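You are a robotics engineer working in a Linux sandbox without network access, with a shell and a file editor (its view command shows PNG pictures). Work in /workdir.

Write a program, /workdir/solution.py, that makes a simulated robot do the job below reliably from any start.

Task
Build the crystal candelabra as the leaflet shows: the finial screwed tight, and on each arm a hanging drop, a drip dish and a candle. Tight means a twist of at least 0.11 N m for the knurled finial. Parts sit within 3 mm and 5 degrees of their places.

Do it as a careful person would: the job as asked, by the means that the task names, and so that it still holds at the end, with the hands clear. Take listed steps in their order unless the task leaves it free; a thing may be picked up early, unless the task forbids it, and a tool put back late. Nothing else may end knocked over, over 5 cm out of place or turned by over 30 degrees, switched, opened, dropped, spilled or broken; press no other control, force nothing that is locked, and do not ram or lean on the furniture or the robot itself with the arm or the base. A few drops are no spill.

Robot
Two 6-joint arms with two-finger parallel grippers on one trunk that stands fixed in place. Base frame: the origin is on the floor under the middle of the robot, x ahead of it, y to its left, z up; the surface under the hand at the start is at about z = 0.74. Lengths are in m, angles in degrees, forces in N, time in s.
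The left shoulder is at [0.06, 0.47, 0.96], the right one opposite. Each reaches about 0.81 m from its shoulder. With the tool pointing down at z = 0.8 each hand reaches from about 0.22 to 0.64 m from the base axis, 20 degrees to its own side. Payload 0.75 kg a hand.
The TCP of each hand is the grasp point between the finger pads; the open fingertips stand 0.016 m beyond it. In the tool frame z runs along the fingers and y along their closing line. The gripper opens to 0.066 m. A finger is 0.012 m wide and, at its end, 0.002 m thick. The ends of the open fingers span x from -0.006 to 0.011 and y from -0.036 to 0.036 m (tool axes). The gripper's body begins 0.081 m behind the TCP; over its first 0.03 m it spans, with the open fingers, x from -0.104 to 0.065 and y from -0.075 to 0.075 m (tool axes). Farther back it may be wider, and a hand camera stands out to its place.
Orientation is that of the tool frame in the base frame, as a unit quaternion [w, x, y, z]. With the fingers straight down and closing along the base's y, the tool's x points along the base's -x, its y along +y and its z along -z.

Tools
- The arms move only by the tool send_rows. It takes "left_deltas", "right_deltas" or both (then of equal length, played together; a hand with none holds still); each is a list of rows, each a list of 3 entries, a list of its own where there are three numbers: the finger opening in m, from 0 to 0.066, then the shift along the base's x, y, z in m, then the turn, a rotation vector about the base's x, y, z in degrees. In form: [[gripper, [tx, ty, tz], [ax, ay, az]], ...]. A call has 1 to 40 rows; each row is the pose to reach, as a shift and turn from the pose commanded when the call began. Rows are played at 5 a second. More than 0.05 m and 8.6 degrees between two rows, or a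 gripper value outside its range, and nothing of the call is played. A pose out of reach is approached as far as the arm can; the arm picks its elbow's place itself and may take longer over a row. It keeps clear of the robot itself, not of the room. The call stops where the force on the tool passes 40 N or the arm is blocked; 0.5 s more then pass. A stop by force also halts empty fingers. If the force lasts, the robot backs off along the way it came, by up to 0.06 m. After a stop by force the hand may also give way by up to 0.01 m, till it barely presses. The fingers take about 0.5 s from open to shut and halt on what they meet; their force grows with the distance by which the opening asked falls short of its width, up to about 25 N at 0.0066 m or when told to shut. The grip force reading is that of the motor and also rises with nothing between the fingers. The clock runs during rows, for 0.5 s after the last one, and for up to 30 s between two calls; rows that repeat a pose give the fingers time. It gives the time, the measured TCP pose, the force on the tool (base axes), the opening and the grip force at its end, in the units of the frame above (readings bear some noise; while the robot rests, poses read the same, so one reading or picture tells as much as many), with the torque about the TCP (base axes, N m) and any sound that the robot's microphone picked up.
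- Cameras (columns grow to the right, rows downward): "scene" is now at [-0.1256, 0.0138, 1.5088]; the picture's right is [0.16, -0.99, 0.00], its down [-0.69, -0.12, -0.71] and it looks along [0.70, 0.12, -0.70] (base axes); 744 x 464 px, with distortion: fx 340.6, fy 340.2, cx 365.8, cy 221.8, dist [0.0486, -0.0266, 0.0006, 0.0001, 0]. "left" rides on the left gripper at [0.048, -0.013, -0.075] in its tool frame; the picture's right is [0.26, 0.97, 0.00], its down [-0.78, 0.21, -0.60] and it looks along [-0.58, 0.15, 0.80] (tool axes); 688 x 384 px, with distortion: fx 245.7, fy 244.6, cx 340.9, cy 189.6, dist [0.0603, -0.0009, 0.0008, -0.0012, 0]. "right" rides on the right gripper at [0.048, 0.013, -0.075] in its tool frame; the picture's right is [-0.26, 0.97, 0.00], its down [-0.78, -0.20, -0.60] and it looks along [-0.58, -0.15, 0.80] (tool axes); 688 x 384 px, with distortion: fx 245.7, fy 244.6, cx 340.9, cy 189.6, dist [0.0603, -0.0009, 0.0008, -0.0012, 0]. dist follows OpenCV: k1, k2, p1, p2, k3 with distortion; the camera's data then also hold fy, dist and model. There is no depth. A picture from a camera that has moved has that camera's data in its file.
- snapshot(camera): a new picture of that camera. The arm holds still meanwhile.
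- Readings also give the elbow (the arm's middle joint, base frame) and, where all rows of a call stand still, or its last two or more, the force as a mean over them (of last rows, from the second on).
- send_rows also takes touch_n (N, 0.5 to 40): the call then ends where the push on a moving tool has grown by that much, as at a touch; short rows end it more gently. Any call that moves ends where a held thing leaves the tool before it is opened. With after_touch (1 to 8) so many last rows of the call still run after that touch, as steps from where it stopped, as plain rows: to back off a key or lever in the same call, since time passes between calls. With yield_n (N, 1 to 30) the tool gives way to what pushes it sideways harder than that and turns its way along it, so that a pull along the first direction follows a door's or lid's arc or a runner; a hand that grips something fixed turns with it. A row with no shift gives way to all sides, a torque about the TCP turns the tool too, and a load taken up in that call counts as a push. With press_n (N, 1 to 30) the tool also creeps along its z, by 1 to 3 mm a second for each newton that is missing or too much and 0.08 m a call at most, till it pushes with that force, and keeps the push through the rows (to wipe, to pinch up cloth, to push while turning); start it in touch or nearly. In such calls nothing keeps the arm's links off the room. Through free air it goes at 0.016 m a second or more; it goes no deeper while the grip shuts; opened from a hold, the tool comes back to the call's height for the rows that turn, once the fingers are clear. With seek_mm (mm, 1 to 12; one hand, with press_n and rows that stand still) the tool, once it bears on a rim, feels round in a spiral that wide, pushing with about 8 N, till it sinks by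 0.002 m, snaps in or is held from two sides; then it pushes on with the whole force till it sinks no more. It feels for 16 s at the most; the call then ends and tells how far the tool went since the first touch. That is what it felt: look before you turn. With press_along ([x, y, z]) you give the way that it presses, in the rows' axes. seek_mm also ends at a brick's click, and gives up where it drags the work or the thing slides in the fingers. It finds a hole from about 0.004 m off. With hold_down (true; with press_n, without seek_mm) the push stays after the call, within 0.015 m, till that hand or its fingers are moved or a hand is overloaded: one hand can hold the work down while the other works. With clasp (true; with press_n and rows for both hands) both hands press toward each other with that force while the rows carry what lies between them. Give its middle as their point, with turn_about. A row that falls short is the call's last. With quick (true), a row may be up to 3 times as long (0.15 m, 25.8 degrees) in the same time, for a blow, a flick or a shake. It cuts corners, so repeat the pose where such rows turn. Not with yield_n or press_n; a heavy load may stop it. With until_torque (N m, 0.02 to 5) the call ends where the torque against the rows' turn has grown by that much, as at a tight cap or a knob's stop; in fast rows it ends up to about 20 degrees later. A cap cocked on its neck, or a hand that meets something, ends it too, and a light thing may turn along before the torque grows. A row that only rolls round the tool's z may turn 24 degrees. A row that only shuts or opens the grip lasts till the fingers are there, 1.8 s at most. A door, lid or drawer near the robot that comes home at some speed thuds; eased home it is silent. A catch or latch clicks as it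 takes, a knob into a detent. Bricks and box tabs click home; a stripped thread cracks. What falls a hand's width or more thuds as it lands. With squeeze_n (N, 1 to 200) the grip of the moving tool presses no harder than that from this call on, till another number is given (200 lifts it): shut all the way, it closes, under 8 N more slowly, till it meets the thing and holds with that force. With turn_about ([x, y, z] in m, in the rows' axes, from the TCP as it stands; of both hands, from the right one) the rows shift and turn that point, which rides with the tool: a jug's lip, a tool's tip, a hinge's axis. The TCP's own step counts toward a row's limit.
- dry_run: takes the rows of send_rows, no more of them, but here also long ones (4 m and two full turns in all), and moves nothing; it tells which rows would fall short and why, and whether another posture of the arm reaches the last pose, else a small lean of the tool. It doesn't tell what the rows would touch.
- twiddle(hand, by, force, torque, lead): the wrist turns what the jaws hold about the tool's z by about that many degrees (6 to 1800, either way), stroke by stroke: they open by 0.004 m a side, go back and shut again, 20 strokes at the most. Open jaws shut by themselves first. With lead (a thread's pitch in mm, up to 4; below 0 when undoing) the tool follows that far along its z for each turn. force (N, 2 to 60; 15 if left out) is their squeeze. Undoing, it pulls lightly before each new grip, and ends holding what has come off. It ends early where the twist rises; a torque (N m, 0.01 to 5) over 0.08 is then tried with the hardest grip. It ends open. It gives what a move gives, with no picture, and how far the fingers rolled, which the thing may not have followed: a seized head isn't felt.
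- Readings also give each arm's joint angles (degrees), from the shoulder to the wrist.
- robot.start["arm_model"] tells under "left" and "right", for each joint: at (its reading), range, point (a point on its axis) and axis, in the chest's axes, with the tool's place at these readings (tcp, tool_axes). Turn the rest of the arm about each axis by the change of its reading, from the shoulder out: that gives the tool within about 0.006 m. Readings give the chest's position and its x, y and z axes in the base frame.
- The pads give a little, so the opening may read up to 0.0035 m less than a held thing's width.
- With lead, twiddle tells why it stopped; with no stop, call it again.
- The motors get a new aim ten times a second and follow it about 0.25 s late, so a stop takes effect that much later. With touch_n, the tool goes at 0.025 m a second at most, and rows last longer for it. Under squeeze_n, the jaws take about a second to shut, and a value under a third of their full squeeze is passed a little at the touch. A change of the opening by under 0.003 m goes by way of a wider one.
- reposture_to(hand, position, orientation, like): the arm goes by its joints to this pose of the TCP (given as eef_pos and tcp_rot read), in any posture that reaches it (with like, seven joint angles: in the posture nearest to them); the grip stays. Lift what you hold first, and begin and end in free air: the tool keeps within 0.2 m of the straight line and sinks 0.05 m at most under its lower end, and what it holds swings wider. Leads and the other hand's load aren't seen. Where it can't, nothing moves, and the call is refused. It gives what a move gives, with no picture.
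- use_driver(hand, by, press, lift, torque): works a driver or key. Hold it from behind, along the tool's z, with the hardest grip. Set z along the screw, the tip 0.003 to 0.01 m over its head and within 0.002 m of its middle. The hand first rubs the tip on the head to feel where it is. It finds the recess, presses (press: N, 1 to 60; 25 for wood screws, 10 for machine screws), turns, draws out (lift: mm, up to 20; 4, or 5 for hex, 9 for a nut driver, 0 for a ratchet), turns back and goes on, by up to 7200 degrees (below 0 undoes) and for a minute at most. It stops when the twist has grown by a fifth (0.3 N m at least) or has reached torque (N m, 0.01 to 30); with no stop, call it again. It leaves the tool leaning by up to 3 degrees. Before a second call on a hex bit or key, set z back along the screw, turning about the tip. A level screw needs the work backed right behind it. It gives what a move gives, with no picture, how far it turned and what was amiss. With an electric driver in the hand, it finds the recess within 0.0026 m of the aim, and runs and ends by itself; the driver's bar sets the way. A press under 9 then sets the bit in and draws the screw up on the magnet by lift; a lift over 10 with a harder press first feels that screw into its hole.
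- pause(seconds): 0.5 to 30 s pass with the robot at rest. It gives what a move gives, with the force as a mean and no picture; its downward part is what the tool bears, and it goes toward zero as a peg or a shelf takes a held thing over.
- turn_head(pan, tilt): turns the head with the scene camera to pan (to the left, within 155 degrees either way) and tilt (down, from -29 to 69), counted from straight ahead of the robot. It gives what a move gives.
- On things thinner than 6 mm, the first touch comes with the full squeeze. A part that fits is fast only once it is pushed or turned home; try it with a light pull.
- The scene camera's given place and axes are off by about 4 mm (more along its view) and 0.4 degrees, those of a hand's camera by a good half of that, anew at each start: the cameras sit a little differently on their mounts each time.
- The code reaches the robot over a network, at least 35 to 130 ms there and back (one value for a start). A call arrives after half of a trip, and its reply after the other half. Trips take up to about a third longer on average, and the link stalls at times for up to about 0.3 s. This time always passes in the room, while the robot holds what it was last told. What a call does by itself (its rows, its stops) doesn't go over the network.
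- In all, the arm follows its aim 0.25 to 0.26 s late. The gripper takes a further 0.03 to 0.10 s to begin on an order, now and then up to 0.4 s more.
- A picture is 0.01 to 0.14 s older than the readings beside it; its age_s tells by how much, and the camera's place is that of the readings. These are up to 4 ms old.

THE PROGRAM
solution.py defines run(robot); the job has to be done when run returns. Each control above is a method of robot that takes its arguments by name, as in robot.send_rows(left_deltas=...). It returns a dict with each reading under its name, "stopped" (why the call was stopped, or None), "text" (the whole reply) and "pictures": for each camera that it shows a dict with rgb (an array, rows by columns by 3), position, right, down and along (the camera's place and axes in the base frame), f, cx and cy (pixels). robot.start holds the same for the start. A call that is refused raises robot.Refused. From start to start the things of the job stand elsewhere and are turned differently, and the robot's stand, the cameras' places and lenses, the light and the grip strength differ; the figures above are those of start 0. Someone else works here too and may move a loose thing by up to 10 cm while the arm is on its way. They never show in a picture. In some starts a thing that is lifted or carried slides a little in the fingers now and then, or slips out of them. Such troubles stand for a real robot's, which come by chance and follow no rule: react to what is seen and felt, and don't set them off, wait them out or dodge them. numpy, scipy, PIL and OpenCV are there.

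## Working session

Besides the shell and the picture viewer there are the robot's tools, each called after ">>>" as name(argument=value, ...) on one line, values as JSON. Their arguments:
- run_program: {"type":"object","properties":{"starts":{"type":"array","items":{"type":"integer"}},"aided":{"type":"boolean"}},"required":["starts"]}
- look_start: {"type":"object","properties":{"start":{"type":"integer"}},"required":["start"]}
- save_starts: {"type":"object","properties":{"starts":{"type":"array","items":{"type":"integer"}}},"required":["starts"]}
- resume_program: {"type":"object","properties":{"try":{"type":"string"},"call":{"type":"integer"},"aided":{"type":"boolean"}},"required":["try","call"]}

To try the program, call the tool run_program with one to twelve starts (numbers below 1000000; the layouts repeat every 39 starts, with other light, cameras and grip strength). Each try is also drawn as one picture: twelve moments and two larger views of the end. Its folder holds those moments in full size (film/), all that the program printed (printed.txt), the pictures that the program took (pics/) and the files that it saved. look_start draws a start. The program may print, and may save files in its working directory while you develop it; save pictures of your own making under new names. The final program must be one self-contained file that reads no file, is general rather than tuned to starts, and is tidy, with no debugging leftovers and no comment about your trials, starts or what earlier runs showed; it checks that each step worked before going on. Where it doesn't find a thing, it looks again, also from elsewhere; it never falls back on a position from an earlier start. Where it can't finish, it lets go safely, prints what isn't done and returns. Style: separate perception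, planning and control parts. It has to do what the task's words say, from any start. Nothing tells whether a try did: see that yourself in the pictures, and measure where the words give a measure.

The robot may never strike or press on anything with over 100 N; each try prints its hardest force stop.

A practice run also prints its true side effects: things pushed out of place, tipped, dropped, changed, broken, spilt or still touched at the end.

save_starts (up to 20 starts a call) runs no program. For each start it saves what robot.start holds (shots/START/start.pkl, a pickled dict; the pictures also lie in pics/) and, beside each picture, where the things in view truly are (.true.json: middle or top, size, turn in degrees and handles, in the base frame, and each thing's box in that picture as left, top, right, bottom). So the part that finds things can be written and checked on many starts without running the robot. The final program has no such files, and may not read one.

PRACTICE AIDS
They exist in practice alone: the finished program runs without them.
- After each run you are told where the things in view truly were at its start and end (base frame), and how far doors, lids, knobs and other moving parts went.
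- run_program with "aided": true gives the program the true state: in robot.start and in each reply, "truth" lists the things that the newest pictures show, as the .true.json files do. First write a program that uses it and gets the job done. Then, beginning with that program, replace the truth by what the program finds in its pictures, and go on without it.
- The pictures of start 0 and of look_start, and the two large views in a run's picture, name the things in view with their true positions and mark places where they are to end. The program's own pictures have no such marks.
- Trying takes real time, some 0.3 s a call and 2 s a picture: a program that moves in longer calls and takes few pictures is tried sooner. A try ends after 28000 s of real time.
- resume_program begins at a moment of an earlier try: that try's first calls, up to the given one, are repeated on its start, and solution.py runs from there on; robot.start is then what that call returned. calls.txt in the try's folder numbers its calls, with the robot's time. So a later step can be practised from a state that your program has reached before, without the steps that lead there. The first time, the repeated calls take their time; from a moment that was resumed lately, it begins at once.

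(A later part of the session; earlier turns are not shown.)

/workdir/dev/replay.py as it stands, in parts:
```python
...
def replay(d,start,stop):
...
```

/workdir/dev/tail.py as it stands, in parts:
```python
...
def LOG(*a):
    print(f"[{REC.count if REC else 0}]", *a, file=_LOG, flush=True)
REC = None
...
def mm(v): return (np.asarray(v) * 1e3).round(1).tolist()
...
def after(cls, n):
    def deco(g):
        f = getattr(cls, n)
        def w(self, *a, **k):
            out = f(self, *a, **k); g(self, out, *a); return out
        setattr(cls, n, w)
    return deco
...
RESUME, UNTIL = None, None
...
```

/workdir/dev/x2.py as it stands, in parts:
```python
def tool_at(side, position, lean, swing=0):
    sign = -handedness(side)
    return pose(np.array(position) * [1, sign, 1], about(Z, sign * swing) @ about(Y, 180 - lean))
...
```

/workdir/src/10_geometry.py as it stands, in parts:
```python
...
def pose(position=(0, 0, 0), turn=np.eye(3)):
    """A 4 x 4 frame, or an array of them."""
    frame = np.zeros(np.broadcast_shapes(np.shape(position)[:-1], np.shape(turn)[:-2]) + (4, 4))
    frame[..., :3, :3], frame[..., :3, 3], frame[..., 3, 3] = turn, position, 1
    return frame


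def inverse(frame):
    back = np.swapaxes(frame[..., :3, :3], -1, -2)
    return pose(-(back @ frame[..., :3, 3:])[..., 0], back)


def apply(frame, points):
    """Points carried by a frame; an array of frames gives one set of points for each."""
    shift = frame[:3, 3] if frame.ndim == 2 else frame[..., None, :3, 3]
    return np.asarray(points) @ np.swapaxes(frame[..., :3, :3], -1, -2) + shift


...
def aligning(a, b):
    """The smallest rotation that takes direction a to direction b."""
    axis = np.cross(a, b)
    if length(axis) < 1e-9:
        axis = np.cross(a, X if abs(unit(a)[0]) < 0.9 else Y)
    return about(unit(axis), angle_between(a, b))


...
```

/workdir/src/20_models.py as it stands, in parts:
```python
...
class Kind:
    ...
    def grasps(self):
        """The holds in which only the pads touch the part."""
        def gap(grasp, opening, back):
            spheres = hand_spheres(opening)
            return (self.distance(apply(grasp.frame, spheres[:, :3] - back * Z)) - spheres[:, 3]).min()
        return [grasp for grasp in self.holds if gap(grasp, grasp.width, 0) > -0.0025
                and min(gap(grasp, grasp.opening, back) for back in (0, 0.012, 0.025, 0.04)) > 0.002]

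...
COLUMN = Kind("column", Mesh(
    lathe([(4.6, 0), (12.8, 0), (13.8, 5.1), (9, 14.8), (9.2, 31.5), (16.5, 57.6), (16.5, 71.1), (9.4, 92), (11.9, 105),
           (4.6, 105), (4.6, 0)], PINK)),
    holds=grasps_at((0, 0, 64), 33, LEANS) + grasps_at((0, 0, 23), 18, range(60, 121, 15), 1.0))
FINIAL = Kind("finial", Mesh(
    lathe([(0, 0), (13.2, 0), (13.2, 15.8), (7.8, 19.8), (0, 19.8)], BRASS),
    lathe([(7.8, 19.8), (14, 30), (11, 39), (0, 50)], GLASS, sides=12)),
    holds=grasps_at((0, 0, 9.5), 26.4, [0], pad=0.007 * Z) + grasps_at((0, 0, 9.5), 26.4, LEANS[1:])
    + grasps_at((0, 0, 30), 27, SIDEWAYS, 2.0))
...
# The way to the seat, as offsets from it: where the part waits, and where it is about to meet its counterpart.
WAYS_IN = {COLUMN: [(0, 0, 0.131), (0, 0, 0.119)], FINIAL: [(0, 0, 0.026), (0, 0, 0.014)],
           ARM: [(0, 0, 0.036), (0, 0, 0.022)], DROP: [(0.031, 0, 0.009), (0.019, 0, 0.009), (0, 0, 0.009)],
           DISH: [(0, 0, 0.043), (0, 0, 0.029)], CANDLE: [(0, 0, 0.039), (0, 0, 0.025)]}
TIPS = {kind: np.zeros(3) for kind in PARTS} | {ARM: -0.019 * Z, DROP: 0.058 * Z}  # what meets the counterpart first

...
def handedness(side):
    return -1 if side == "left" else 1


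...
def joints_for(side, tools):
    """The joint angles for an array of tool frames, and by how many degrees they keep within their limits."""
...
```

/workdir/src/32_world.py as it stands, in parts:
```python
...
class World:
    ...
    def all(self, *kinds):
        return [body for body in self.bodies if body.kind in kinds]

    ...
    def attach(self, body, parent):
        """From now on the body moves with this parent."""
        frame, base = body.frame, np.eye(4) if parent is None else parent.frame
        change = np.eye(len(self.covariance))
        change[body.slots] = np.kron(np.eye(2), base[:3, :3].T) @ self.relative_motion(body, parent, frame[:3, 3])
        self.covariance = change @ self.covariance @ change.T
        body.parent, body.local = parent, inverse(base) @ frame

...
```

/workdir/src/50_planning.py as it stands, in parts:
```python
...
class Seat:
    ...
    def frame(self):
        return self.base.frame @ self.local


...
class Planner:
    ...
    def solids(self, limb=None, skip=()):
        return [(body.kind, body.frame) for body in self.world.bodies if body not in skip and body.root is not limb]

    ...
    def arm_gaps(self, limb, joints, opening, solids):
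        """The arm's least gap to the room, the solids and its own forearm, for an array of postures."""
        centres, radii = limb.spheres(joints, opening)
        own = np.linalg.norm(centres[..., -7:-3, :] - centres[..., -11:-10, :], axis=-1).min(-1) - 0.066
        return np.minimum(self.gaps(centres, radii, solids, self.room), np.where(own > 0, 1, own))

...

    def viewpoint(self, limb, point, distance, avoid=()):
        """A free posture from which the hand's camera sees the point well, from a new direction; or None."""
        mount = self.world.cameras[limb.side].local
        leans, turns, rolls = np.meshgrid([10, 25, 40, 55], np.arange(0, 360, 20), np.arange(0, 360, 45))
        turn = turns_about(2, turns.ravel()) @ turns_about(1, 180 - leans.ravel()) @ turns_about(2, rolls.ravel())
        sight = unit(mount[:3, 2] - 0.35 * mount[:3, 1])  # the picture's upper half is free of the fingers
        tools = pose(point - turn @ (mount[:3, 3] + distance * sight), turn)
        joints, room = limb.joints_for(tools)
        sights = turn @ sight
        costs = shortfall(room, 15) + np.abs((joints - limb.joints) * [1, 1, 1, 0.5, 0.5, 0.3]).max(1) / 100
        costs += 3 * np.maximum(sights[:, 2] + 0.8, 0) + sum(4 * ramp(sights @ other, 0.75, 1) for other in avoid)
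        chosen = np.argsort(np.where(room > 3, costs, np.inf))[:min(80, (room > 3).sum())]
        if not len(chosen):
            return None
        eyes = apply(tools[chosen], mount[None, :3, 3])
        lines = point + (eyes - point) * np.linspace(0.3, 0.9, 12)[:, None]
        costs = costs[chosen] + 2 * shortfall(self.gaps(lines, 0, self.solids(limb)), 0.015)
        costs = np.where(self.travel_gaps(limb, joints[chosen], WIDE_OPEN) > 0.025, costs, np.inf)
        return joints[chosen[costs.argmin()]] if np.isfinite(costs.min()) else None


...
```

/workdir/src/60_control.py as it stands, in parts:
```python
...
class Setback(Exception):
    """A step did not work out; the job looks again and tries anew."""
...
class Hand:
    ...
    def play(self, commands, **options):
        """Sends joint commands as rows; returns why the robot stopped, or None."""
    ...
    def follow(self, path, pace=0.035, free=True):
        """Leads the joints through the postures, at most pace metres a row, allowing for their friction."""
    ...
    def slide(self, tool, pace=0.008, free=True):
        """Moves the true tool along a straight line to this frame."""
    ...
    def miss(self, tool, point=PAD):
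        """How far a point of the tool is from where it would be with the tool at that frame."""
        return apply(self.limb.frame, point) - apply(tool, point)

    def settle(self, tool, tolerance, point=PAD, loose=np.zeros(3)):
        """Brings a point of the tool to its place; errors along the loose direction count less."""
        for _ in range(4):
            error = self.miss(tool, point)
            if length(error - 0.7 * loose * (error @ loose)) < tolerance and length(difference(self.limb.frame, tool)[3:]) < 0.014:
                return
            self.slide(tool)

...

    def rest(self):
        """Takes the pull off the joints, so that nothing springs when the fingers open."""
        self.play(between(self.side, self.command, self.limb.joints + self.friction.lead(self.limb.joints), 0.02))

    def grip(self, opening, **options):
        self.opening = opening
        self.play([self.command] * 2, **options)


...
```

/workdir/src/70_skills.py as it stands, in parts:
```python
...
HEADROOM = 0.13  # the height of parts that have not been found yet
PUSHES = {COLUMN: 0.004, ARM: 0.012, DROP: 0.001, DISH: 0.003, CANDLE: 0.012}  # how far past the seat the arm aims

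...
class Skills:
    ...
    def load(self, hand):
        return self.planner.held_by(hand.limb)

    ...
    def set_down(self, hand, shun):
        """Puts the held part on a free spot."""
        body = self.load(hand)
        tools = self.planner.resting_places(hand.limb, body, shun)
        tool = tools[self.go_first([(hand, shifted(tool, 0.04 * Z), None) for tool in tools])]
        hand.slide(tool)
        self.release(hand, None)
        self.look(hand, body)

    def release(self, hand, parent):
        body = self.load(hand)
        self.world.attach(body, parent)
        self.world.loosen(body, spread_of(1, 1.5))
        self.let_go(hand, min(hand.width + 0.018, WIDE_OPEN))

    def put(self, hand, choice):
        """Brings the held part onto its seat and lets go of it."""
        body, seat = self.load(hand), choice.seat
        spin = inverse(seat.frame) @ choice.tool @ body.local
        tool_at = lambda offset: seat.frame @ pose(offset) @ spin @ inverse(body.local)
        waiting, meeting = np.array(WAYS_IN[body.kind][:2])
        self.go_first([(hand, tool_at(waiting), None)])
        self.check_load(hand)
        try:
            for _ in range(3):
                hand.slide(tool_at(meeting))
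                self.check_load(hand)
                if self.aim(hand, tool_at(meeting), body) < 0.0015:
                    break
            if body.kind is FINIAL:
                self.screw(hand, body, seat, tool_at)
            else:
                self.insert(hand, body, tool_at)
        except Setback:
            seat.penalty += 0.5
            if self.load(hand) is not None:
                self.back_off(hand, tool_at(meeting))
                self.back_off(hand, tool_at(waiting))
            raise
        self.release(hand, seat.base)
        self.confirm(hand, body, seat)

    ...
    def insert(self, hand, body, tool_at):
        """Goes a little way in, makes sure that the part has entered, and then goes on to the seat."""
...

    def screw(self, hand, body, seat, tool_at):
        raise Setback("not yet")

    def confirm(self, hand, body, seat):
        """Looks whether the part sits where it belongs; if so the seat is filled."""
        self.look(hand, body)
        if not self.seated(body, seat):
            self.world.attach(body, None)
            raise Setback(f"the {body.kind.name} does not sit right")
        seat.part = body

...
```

View /tmp/a.png

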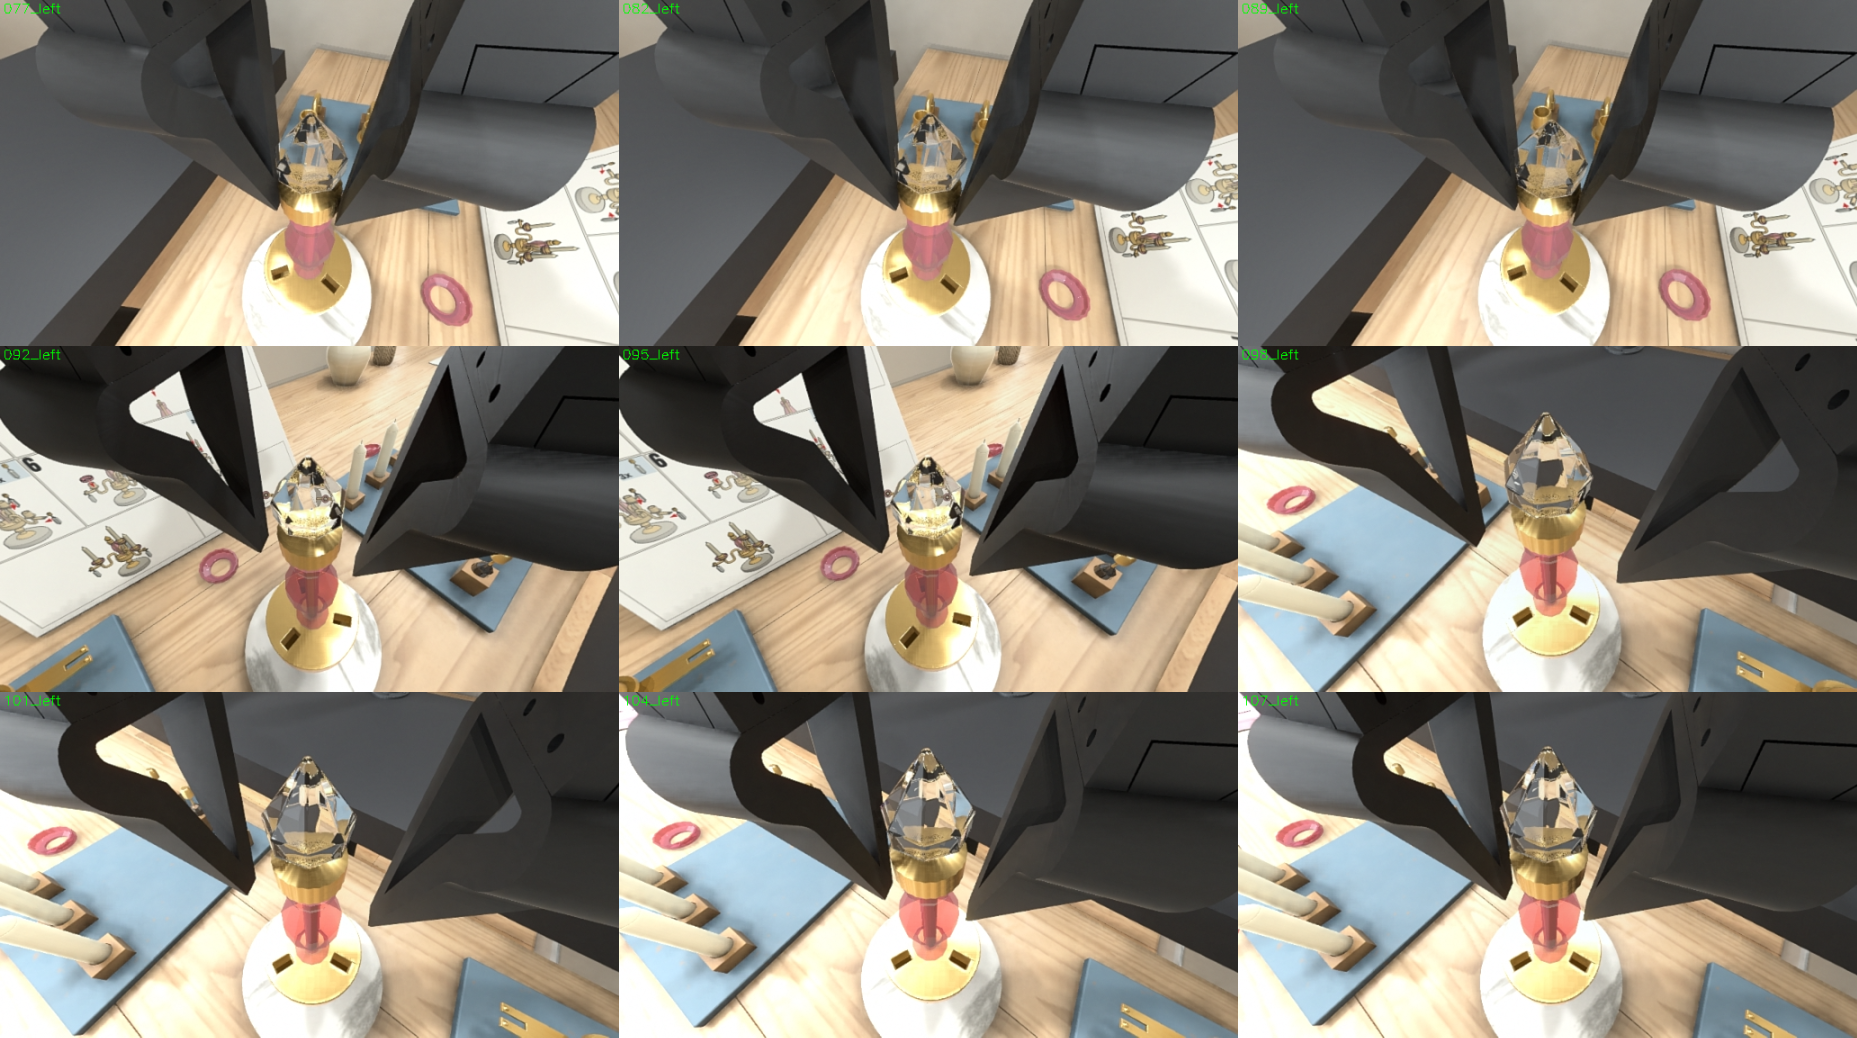

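```bash
cd /workdir
python - <<'E'
p='src/60_control.py'; s=open(p).read()
s=s.replace('''    def rest(self):''','''    def roll(self, degrees, pace=8, **options):
        """Turns the wrist alone, clockwise as the hand sees it; returns why it stopped early, or None."""
        turns = np.linspace(0, degrees * handedness(self.side), int(abs(degrees) / pace) + 2)[1:]
        return self.play(list(self.command + np.outer(turns, np.eye(6)[5])), **options)

    def rest(self):''')
open(p,'w').write(s)
p='src/50_planning.py'; s=open(p).read()
s=s.replace('''    def viewpoint(''','''    def roll_range(self, limb, skip):
        """How far the wrist can roll either way, from its middle, without the hand meeting anything."""
        rolls = np.arange(10, 131, 10)
        joints = np.tile(limb.joints, (2, len(rolls), 1))
        joints[..., 5] = [rolls, -rolls]
        free = (self.arm_gaps(limb, joints, 0.045, self.solids(skip=skip)) > 0.008).all(0)
        return max(10 * np.cumprod(free).sum() - 10, 40)

    def viewpoint(''')
open(p,'w').write(s)
p='src/20_models.py'; s=open(p).read()
s=s.replace("FINIAL: [(0, 0, 0.026), (0, 0, 0.014)]","FINIAL: [(0, 0, 0.028), (0, 0, 0.015)]")
s=s.replace("TIPS = {","THREAD, PITCH = 0.0076, 0.00125  # how far the finial goes down its thread, in all and per turn\nTIPS = {")
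open(p,'w').write(s)
p='src/70_skills.py'; s=open(p).read()
a=s.index("    def screw("); b=s.index("    def confirm(")
s=s[:a]+'''    def start_thread(self, hand, body, seat, tool_at):
        """Sets the finial on the rod, turns it back and then forward by one stroke, so that its thread takes."""
        hand.slide(tool_at((THREAD - 0.004) * Z), 0.003, free=False)
        if hand.miss(tool_at(THREAD * Z))[2] > 0.002:
            raise Setback("the finial does not go onto the rod")
        half = self.planner.roll_range(hand.limb, [body, seat.base] + self.world.all(COLUMN))
        hand.roll(-half - handedness(hand.side) * hand.limb.joints[5])
        hand.roll(2 * half)
        self.world.attach(body, seat.base)
        body.local = seat.local @ pose((THREAD - PITCH * half / 180) * Z)
        hand.rest()
        hand.grip(0.045)
        return half

    def screw(self, hand, body, seat, half):
        """Runs the finial down with a light grip, stroke by stroke, and tightens it with a hard one."""
        grasp, down = FINIAL.grasps[0], False
        for _ in range(int(THREAD / PITCH * 1.6 * 180 / half) + 4):
            joints = hand.limb.joints_for(body.frame @ grasp.frame)[0]
            hand.follow([np.r_[joints[:5], -half * handedness(hand.side)]])
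            hand.settle(pose(apply(body.frame, grasp.frame[:3, 3]), aligning(hand.limb.frame[:3, 2], -body.frame[:3, 2])
                             @ hand.limb.frame[:3, :3]), 0.0012, 0.007 * Z, Z)
            hand.grip(0, squeeze_n=200 if down else 7)
            start = hand.limb.joints[5]
            stopped = hand.roll(min(2 * half, 78), 2, until_torque=TORQUE) if down else hand.roll(2 * half, until_torque=0.07)
            height = (inverse(seat.frame) @ body.frame)[2, 3] - PITCH * abs(hand.limb.joints[5] - start) / 360
            body.local = seat.local @ pose(max(height, 0) * Z)
            hand.rest()
            hand.grip(0.045, squeeze_n=200)
            if down and stopped:
                return
            down = stopped is not None or height < -PITCH
        raise Setback("the finial does not get tight")

'''+s[b:]
s=s.replace('''            if body.kind is FINIAL:
                self.screw(hand, body, seat, tool_at)
            else:
                self.insert(hand, body, tool_at)
''','''            if body.kind is FINIAL:
                self.screw(hand, body, seat, self.start_thread(hand, body, seat, tool_at))
            else:
                self.insert(hand, body, tool_at)
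''')
s=s.replace('''        self.release(hand, seat.base)
        self.confirm''','''        self.release(hand, body, seat.base)
        self.confirm''')
s=s.replace('''    def release(self, hand, parent):
        body = self.load(hand)
''','''    def release(self, hand, body, parent):
''').replace("self.release(hand, None)","self.release(hand, body, None)")
s=s.replace("PUSHES = {","TORQUE = 0.17  # N m, for a finial that needs 0.11\nPUSHES = {")
open(p,'w').write(s)
E
cat >> dev/tail.py <<'E'
def truth_of(name): return [(t["centre"], t["yaw"], t["tilt"]) for t in REC.truth if name in t["name"]]
@after(Hand, "roll")
def _(h, out, degrees, *a):
    LOG("  roll", round(degrees), "q7", round(h.limb.joints[5], 1), "T", REC.last.get(h.side + "_torque"), "F", REC.last.get(h.side + "_wrist_force"), "open", mm(h.limb.opening), truth_of("finial"))
E
cat > dev/x3.py <<'E'
E
python dev/build.py tail x3
```

```text
2382 lines
```

>>> run_program(starts=[2,4], aided=true)

```text
start 2: the program ran to its end; ended at 828 s after 380 calls; force stops 0; side effects: candelabra arm2 is still touched; picture: runs/016_start2/film.png
truly, at the start (base frame, m): candelabra stand middle [0.366, 0.2, 0.857], turned -113.0 degrees; scroll arm middle [0.293, 0.43, 0.804], turned -85.0 degrees; crystal drop middle [0.282, -0.012, 0.794], turned -88.0 degrees; pink drip dish middle [0.536, 0.242, 0.747], turned -108.0 degrees; cream candle middle [0.492, -0.002, 0.815], turned -88.0 degrees; scroll arm middle [0.393, 0.439, 0.804], turned -85.0 degrees; crystal drop middle [0.287, -0.091, 0.794], turned -88.0 degrees; pink drip dish middle [0.451, -0.265, 0.747], turned 177.0 degrees; cream candle middle [0.496, -0.082, 0.815], turned -88.0 degrees; scroll arm middle [0.492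, 0.449, 0.804], turned -85.0 degrees; crystal drop middle [0.29, -0.171, 0.794], turned -88.0 degrees; pink drip dish middle [0.574, -0.147, 0.755], turned -23.0 degrees; cream candle middle [0.499, -0.162, 0.815], turned -88.0 degrees; pink glass column middle [0.472, 0.668, 0.792], turned -175.0 degrees; knurled finial middle [0.347, 0.713, 0.765], turned 72.0 degrees; candle board middle [0.396, -0.086, 0.764], turned -88.0 degrees
truly, at the end (base frame, m): candelabra stand middle [0.366, 0.2, 0.857], turned -113.0 degrees; scroll arm middle [0.293, 0.429, 0.804], turned -85.0 degrees; crystal drop middle [0.282, -0.012, 0.794], turned -88.0 degrees; pink drip dish middle [0.536, 0.242, 0.747], turned -108.0 degrees; cream candle middle [0.492, -0.002, 0.815], turned -88.0 degrees; scroll arm middle [0.393, 0.438, 0.804], turned -85.0 degrees; crystal drop middle [0.287, -0.091, 0.794], turned -88.0 degrees; pink drip dish middle [0.451, -0.265, 0.747], turned 177.0 degrees; cream candle middle [0.496, -0.082, 0.815], turned -88.0 degrees; scroll arm middle [0.349, 0.289, 0.913], turned 98.0 degrees; crystal drop middle [0.29, -0.171, 0.794], turned -88.0 degrees; pink drip dish middle [0.574, -0.147, 0.755], turned -23.0 degrees; cream candle middle [0.499, -0.162, 0.815], turned -88.0 degrees; pink glass column middle [0.367, 0.199, 0.91], turned -15.0 degrees; knurled finial middle [0.366, 0.2, 0.988], turned -39.0 degrees; arm board middle [0.39, 0.475, 0.764], turned -85.0 degrees
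Setback('no arm finds a free way there')

start 4: the program ran to its end; ended at 900 s after 378 calls; force stops 0; side effects: candelabra arm2 is still touched; picture: runs/016_start4/film.png
truly, at the start (base frame, m): candelabra stand middle [0.486, 0.093, 0.857], turned 103.0 degrees; scroll arm middle [0.371, 0.404, 0.77], turned -118.0 degrees; crystal drop middle [0.301, -0.184, 0.794], turned -90.0 degrees; pink drip dish middle [0.412, -0.054, 0.747], turned -165.0 degrees; cream candle middle [0.511, -0.183, 0.815], turned -90.0 degrees; scroll arm middle [0.418, 0.33, 0.804], turned -92.0 degrees; crystal drop middle [0.302, -0.264, 0.794], turned -90.0 degrees; pink drip dish middle [0.404, -0.188, 0.761], turned -173.0 degrees; cream candle middle [0.511, -0.263, 0.815], turned -90.0 degrees; scroll arm middle [0.518, 0.327, 0.804], turned -92.0 degrees; crystal drop middle [0.302, -0.344, 0.794], turned -90.0 degrees; pink drip dish middle [0.354, -0.432, 0.747], turned -180.0 degrees; cream candle middle [0.511, -0.343, 0.815], turned -90.0 degrees; pink glass column middle [0.324, 0.54, 0.792], turned 14.0 degrees; knurled finial middle [0.571, 0.469, 0.779], turned -35.0 degrees; candle board middle [0.411, -0.263, 0.764], turned -90.0 degrees
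truly, at the end (base frame, m): candelabra stand middle [0.346, 0.095, 0.857], turned 101.0 degrees; scroll arm middle [0.371, 0.404, 0.77], turned -118.0 degrees; crystal drop middle [0.301, -0.184, 0.794], turned -90.0 degrees; pink drip dish middle [0.412, -0.054, 0.747], turned -165.0 degrees; cream candle middle [0.511, -0.183, 0.815], turned -90.0 degrees; scroll arm middle [0.418, 0.33, 0.804], turned -92.0 degrees; crystal drop middle [0.302, -0.264, 0.794], turned -90.0 degrees; pink drip dish middle [0.404, -0.188, 0.761], turned -173.0 degrees; cream candle middle [0.511, -0.263, 0.815], turned -90.0 degrees; scroll arm middle [0.375, 0.185, 0.925], turned 72.0 degrees; crystal drop middle [0.302, -0.344, 0.794], turned -90.0 degrees; pink drip dish middle [0.354, -0.432, 0.747], turned -180.0 degrees; cream candle middle [0.511, -0.343, 0.815], turned -90.0 degrees; pink glass column middle [0.346, 0.095, 0.91], turned -60.0 degrees; knurled finial middle [0.346, 0.095, 0.988], turned 148.0 degrees; arm board middle [0.42, 0.367, 0.764], turned -92.0 degrees
Setback('the arm does not go in')
```

```bash
cd /workdir; grep -E "roll|stopped|SOUND|seated|SETBACK" runs/016_start2/log.txt | cut -c1-170 | sed -n '1,4p;9,26p'; echo; grep -E "roll|stopped|SOUND" runs/016_start4/log.txt | cut -c1-170 | tail -7; echo;  awk '/> take \[.arm/{f=1} f' runs/016_start2/log.txt | cut -c1-190 | head -48
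```

```text
[53] SETBACK the column does not go in
[80]   seated? colu20 [0.3, 1.3, 0.3] tilt [0.3, -0.1, 0.0] misses 0
[110] SETBACK the finial does not go onto the rod
[120]   roll 9 q7 120.5 T [-0.1, -0.17, 0.05] F [-1.2, -2.1, 6.7] open 26.3 [([0.366, 0.196, 0.998], -164.0, 7)]
[150]   roll 240 q7 -119.8 T [0.25, 0.11, 0.04] F [-0.8, -1.1, 0.4] open 26.7 [([0.366, 0.2, 0.992], 96.0, 0)]
[157]   roll 240 q7 -119.6 T [-0.19, 0.02, 0.04] F [0.5, -0.6, 1.4] open 27.4 [([0.366, 0.2, 0.992], -144.0, 0)]
[164]   roll 240 q7 -119.5 T [-0.36, -0.13, 0.07] F [0.9, -3.0, 2.2] open 26.6 [([0.366, 0.2, 0.991], -13.0, 0)]
[172]   roll 240 q7 -119.4 T [0.16, 0.24, 0.07] F [0.0, -1.2, 1.6] open 27.9 [([0.366, 0.2, 0.99], 108.0, 0)]
[179]   roll 240 q7 -119.7 T [0.23, 0.34, 0.06] F [2.4, -3.6, 2.9] open 26.4 [([0.366, 0.2, 0.989], -121.0, 0)]
[186]   roll 240 q7 -119.8 T [0.27, 0.19, 0.06] F [-1.7, 1.0, -0.3] open 27.8 [([0.366, 0.2, 0.988], 2.0, 0)]
[192] stopped: stopped in row 7 (left hand): the torque grew by the amount asked; the commanded pose is now the measured one
[192]   roll 240 q7 77.0 T [0.25, 0.2, -0.06] F [2.3, -3.1, 3.0] open 27.0 [([0.366, 0.2, 0.988], -27.0, 0)]
[197] stopped: stopped in row 8 (left hand): the torque grew by the amount asked; the commanded pose is now the measured one
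[197]   roll 78 q7 106.9 T [0.06, -0.29, -0.07] F [-2.2, 2.4, -0.7] open 26.1 [([0.366, 0.2, 0.988], -39.0, 0)]
[203]   seated? fini24 [0.5, 0.3, 0.1] tilt [-0.2, -0.6, 0.0] misses 0
[240] SETBACK the arm does not go in
[263] SETBACK the arm does not go in
[286] SETBACK the arm does not go in
[309] SETBACK the arm does not go in
[332] SETBACK the arm does not go in
[355] SETBACK the arm does not go in
[378] SETBACK the arm does not go in

[142]   roll 240 q7 -119.3 T [0.18, 0.06, 0.01] F [-2.1, 1.4, -0.1] open 26.6 [([0.345, 0.095, 0.99], -64.0, 0)]
[150]   roll 240 q7 -119.3 T [-0.11, -0.19, 0.04] F [-1.8, 3.9, 0.9] open 27.8 [([0.345, 0.095, 0.989], 58.0, 0)]
[157]   roll 240 q7 -119.3 T [0.08, 0.03, 0.05] F [1.7, 0.0, 0.2] open 26.5 [([0.345, 0.095, 0.988], -173.0, 0)]
[163] stopped: stopped in row 8 (left hand): the torque grew by the amount asked; the commanded pose is now the measured one
[163]   roll 240 q7 68.2 T [-0.14, -0.13, -0.13] F [-5.5, 5.3, 0.6] open 25.5 [([0.345, 0.095, 0.988], 158.0, 0)]
[172] stopped: stopped in row 17 (left hand): the torque grew by the amount asked; the commanded pose is now the measured one
[172]   roll 78 q7 91.2 T [-0.29, -0.21, -0.06] F [-7.1, 7.3, -0.3] open 26.4 [([0.346, 0.095, 0.988], 148.0, 0)]

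[203] > take ['arm11', 'arm12', 'arm13']  cpu24
[204] > close_in left arm13 <left c1.5 w28 lean15 tool17 at[0.499, 0.432, 0.842]> cpu25
[205]   look left AB9:93 arm12:81(1.0,1) arm13:86
[206]   slide err [-3.6, -3.3, 0.4] 1.4deg F [-1.8, 0.6, 1.0]
[207]   slide err [-3.2, -3.9, 0.3] 1.6deg F [0.1, -0.6, 1.2]
[208]   slide err [-3.1, -3.2, 0.2] 1.4deg F [0.8, -0.4, 0.1]
[209]   slide err [-0.1, -3.4, -0.3] 1.1deg F [0.7, 1.4, -0.2]
[210]   slide err [-2.9, -2.8, -2.4] 1.4deg F [-0.8, 0.8, -0.6]
[211]   look left AB9:88 arm12:68 arm13:87
[212]   slide err [-2.6, -3.4, -1.6] 1.6deg F [-7.2, 1.4, -0.8]
[213]   slide err [-1.9, -4.2, -1.6] 1.6deg F [0.9, -0.6, 0.0]
[214]   slide err [-1.9, -4.1, -2.0] 1.4deg F [3.8, -1.0, -0.2]
[215]   slide err [-2.0, -4.0, -2.0] 1.4deg F [5.2, -1.3, -0.9]
[216]   slide err [-1.9, -4.2, -1.7] 1.5deg F [5.2, -2.3, 1.2]
[217]   grip 0.0 -> 28.2 32.8
[218]   slide err [-2.6, -3.2, -7.0] 1.7deg F [-0.8, 1.4, -4.7]
[219]   look left AB9:86 arm12:71 arm13:82(1.9,2)
[219] checkpoint
[219] > put left <left c0.2 w30 lean12 tool12 at[0.281, 0.136, 0.917]> cpu26
[221]   look left stan10:82 CB8:92 drop14:100(3.1,5) AB9:74 drop15:94(2.0,3) arm12:89 arm13:91(0.9,0)
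[222]   slide err [-4.0, 0.5, -0.2] 1.4deg F [-2.5, 5.5, -3.8]
[223]   look left stan10:81 CB8:95 drop14:100 AB9:67 drop15:97 cand17:97(2.9,1) arm12:82 arm13:88(0.2,0)
[224]   slide err [-3.7, -1.2, -0.6] 1.8deg F [-1.4, 2.0, -1.3]
[225]   slide err [-2.3, -0.8, -0.8] 1.6deg F [0.6, -1.2, 0.5]
[226]   slide err [-2.7, -1.5, -0.8] 1.5deg F [-2.8, 4.1, -3.5]
[227]   slide err [-3.8, -3.2, -0.8] 1.6deg F [0.9, -1.1, -1.3]
[228]   slide err [-3.7, -2.7, -0.7] 1.3deg F [0.3, 1.5, -2.9]
[229]   look left stan10:80 CB8:95 drop14:100 AB9:65 drop15:97 !cand17:41/c100/s0/n34 arm12:87 arm13:89(0.5,1)
[230]   slide err [-4.1, -1.9, -0.9] 1.5deg F [0.8, -1.1, -1.6]
[231]   slide err [-3.6, -2.9, -0.7] 1.7deg F [-1.0, 0.2, -2.4]
[232]   slide err [-3.4, -3.1, -0.6] 1.6deg F [2.1, -4.8, -2.3]
[233]   slide err [-5.0, -2.1, -1.8] 1.5deg F [0.6, -3.0, -0.3]
[234]   slide err [-2.6, -2.0, -0.6] 1.6deg F [3.9, -7.4, 2.3]
[235]   look left stan10:83 CB8:90 drop14:100 AB9:61 drop15:93 cand17:94(2.0,1) arm12:84 arm13:87(0.6,2)
[236]   slide err [-3.4, -1.3, -1.2] 1.7deg F [-3.7, 3.7, -3.6]
[237]   slide err [-3.1, -2.6, -1.2] 1.5deg F [3.4, -4.1, 0.4]
[238]   slide err [-4.2, -2.7, -0.9] 1.7deg F [1.2, -2.5, -0.3]
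[239]   slide err [-3.9, -2.4, -0.7] 1.7deg F [3.2, -3.7, 0.5]
[239] > insert left arm13  cpu37
[240]   slide err [-4.2, -2.7, 1.5] 1.3deg F [-1.5, 0.4, -2.1]
[240] SETBACK the arm does not go in
[241]   slide err [-3.9, -1.0, -2.8] 1.7deg F [-2.3, 4.3, -5.0]
[242]   slide err [-3.6, -1.7, -2.0] 1.8deg F [0.7, -1.2, -2.5]
[242] checkpoint
[242] > put left <left c0.2 w30 lean9 tool9 at[0.357, 0.306, 0.917]> cpu37
[244]   look left stan10:82 AB9:100 colu20:91 arm11:94 CB8:74 arm13:82(4.4,16)
[245]   slide err [-3.5, -3.7, 0.9] 1.5deg F [2.9, -1.8, -2.1]
[246]   look left stan10:83 AB9:98 arm11:84 CB8:86 cand17:92 arm13:82(1.4,0)
```

```bash
cd /workdir && for d in 015_start2 016_start2 016_start4; do ls -l --time-style=full-iso runs/$d/ck | awk '{print $7,$9}' | sort | sed -n '2p;$p'; ls -l --time-style=full-iso runs/$d/film.png runs/$d/log.txt| awk '{print $7,$9}'; done; ls -l --time-style=full-iso solution.py; ls runs/016_start2/ck runs/016_start4/ck;  sed -n '/> put left.*0.93/,/seated/p' runs/016_start2/log.txt | cut -c1-150 | head -30; sed -n '/^\[9[0-9]\]/,/^\[12[6-9]\]/p' runs/016_start2/log.txt | cut -c1-150
```

```text
19:32:09.379617565 25.pkl
19:33:51.588864295 57.pkl
00:00:00.000000000 runs/015_start2/film.png
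19:41:05.246226950 runs/015_start2/log.txt
19:46:31.079637100 25.pkl
20:07:25.667581029 380.pkl
00:00:00.000000000 runs/016_start2/film.png
20:07:33.454155625 runs/016_start2/log.txt
19:46:49.007940670 25.pkl
20:07:55.166154650 355.pkl
00:00:00.000000000 runs/016_start4/film.png
20:09:39.702149956 runs/016_start4/log.txt
-rw-r--r-- 1 agent agent 124625 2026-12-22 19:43:52.321237488 +0000 solution.py
runs/016_start2/ck:
112.pkl
203.pkl
219.pkl
242.pkl
25.pkl
265.pkl
288.pkl
311.pkl
334.pkl
357.pkl
380.pkl
39.pkl
55.pkl
80.pkl
89.pkl

runs/016_start4/ck:
178.pkl
194.pkl
217.pkl
240.pkl
25.pkl
263.pkl
286.pkl
309.pkl
332.pkl
355.pkl
53.pkl
61.pkl
75.pkl
88.pkl
[39] > put left <left c0.6 w35 lean15 tool15 at[0.37, 0.203, 0.933]> cpu16
[41]   look left stan10:99 AB9:99(1.0,0) colu20:70(0.1,0)
[42]   slide err [-0.7, 0.3, -1.6] 0.3deg F [-1.3, 2.6, -4.5]
[43]   look left stan10:96 AB9:93 arm11:83(1.3,0) colu20:74(0.0,0)
[44]   slide err [-0.8, 0.0, -1.0] 0.4deg F [-2.9, 2.3, -4.4]
[45]   slide err [0.1, -0.7, -0.5] 0.2deg F [3.5, -3.8, 1.6]
[46]   slide err [0.1, 0.4, -1.0] 0.2deg F [7.3, -7.9, 3.2]
[47]   slide err [-0.9, -0.3, -0.9] 0.1deg F [2.0, -1.6, -0.9]
[48]   look left stan10:94 AB9:89 arm11:86 colu20:73(0.1,0)
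[49]   slide err [-0.9, -0.8, -0.7] 0.2deg F [-0.3, 0.1, -2.8]
[50]   slide err [-0.0, -0.5, -1.3] 0.2deg F [-1.6, 1.6, -3.4]
[51]   slide err [-0.2, -0.8, -0.9] 0.3deg F [-1.1, 1.0, -3.6]
[52]   slide err [0.3, -0.7, -0.7] 0.1deg F [3.4, -4.0, 0.4]
[52] > insert left colu20  cpu18
[53]   slide err [-0.5, -0.1, 5.5] 0.8deg F [-1.1, 0.0, 1.2]
[53] SETBACK the column does not go in
[54]   slide err [-0.6, 0.2, 0.9] 0.1deg F [-3.9, 3.4, -5.2]
[55]   slide err [-0.9, 0.6, -0.8] 0.2deg F [-4.7, 6.9, -9.3]
[55] checkpoint
[55] > put left <left c1.1 w35 lean15 tool15 at[0.366, 0.197, 0.933]> cpu18
[58]   look left stan10:74 CB8:95 colu20:83(0.6,1)
[59]   slide err [1.0, 0.0, 1.3] 0.2deg F [7.1, -6.1, 3.9]
[60]   look left stan10:76 CB8:94 cand17:92(2.1,0) colu20:81(0.5,1)
[61]   slide err [1.5, 0.0, -0.7] 0.2deg F [-4.6, 2.7, -5.1]
[62]   slide err [1.2, -0.4, -0.5] 0.1deg F [2.1, -1.2, -0.7]
[63]   slide err [1.1, -0.4, -0.4] 0.1deg F [8.4, -5.9, 2.8]
[64]   slide err [0.4, -0.6, -0.2] 0.2deg F [2.8, -1.4, -1.0]
[65]   slide err [0.2, 0.6, -0.4] 0.1deg F [-3.8, 3.5, -6.1]
[66]   look left stan10:73 CB8:96(1.3,0) cand17:95(1.2,0) colu20:83(0.5,0)
[67]   slide err [1.0, -0.6, 1.2] 0.2deg F [4.2, -3.8, 1.1]
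[91]   look left stan10:88 colu20:96 AB9:91 CB8:91 arm11:100 cand17:95 fini24:59(0.8,1)
[92]   slide err [-0.3, -0.0, 3.0] 0.5deg F [0.8, -1.5, -0.9]
[93]   look left stan10:85 colu20:93 AB9:82 CB8:90 arm11:87 cand17:96(2.5,3) fini24:63(0.7,0)
[94]   slide err [0.4, 0.2, -0.9] 0.1deg F [7.7, -6.9, 2.3]
[95]   slide err [0.7, 0.5, -0.9] 0.2deg F [7.7, -8.0, 3.0]
[96]   slide err [0.4, 1.1, -0.3] 0.2deg F [2.1, -1.4, -1.2]
[97]   slide err [0.6, 1.2, -1.4] 0.3deg F [7.4, -5.7, 1.9]
[98]   slide err [0.9, 1.3, -1.8] 0.2deg F [9.6, -8.7, 2.5]
[99]   look left stan10:86 colu20:92 AB9:73 CB8:92 arm11:87 cand17:94(1.1,2) fini24:69(0.3,0)
[100]   slide err [0.5, 1.6, -1.9] 0.2deg F [-1.0, 1.2, -2.0]
[101]   slide err [-1.1, 1.2, -1.4] 0.4deg F [-3.0, 3.6, -5.9]
[102]   slide err [0.4, -0.1, -0.8] 0.2deg F [1.6, -1.8, -1.3]
[103]   slide err [-0.2, 0.6, -0.7] 0.1deg F [-0.1, 0.8, -3.7]
[104]   slide err [-0.7, 1.1, -0.7] 0.3deg F [-2.8, 1.3, -5.5]
[105]   look left stan10:86 colu20:94 AB9:80 CB8:87 arm11:88 cand17:85(1.2,0) fini24:70(0.2,0)
[106]   slide err [0.0, 1.1, -0.4] 0.1deg F [-2.0, 3.0, -3.8]
[107]   slide err [-0.5, 0.7, -0.3] 0.2deg F [1.8, -2.9, -1.1]
[108]   slide err [0.1, 1.0, 0.0] 0.1deg F [1.7, -2.5, -0.4]
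[109]   slide err [-0.4, 0.7, 0.2] 0.1deg F [2.7, -1.1, 0.2]
[110]   slide err [0.3, 1.3, 6.3] 0.8deg F [5.8, -7.1, 9.9]
[110] SETBACK the finial does not go onto the rod
[111]   slide err [-1.3, 1.2, 1.2] 0.2deg F [-6.2, 6.3, -5.7]
[112]   slide err [-1.5, 0.6, -0.2] 0.3deg F [4.7, -2.8, 1.1]
[112] checkpoint
[112] > put left <left c0.7 w29 lean2 tool2 at[0.37, 0.196, 0.983]> cpu22
[115]   look left stan10:82 colu20:93 AB9:94 arm12:83(1.4,0) arm11:76 fini24:65(0.4,2)
[116]   slide err [-0.8, -0.9, -0.4] 0.1deg F [0.2, -0.4, -1.2]
[117]   look left stan10:85 colu20:79 AB9:91 arm12:87 arm11:75 dish22:63(1.3,1) !fini24:57/c54/s1/n65 !fini24:63/c44/s0/n54
[118]   slide err [0.2, 0.3, -0.2] 0.1deg F [0.1, -0.8, -1.7]
[119]   slide err [-1.3, -1.1, 3.6] 0.3deg F [3.2, -4.9, 9.6]
[120]   roll 9 q7 120.5 T [-0.1, -0.17, 0.05] F [-1.2, -2.1, 6.7] open 26.3 [([0.366, 0.196, 0.998], -164.0, 7)]
[122]   roll 240 q7 -120.0 T [0.31, 0.24, -0.02] F [-0.4, 2.5, 0.7] open 26.3 [([0.366, 0.201, 0.997], -45.0, 4)]
[124]   grip 45.0 -> 45.3 0.1
[124] > screw left fini24   cpu23
[127]   grip 0.0 -> 27.9 5.8
```

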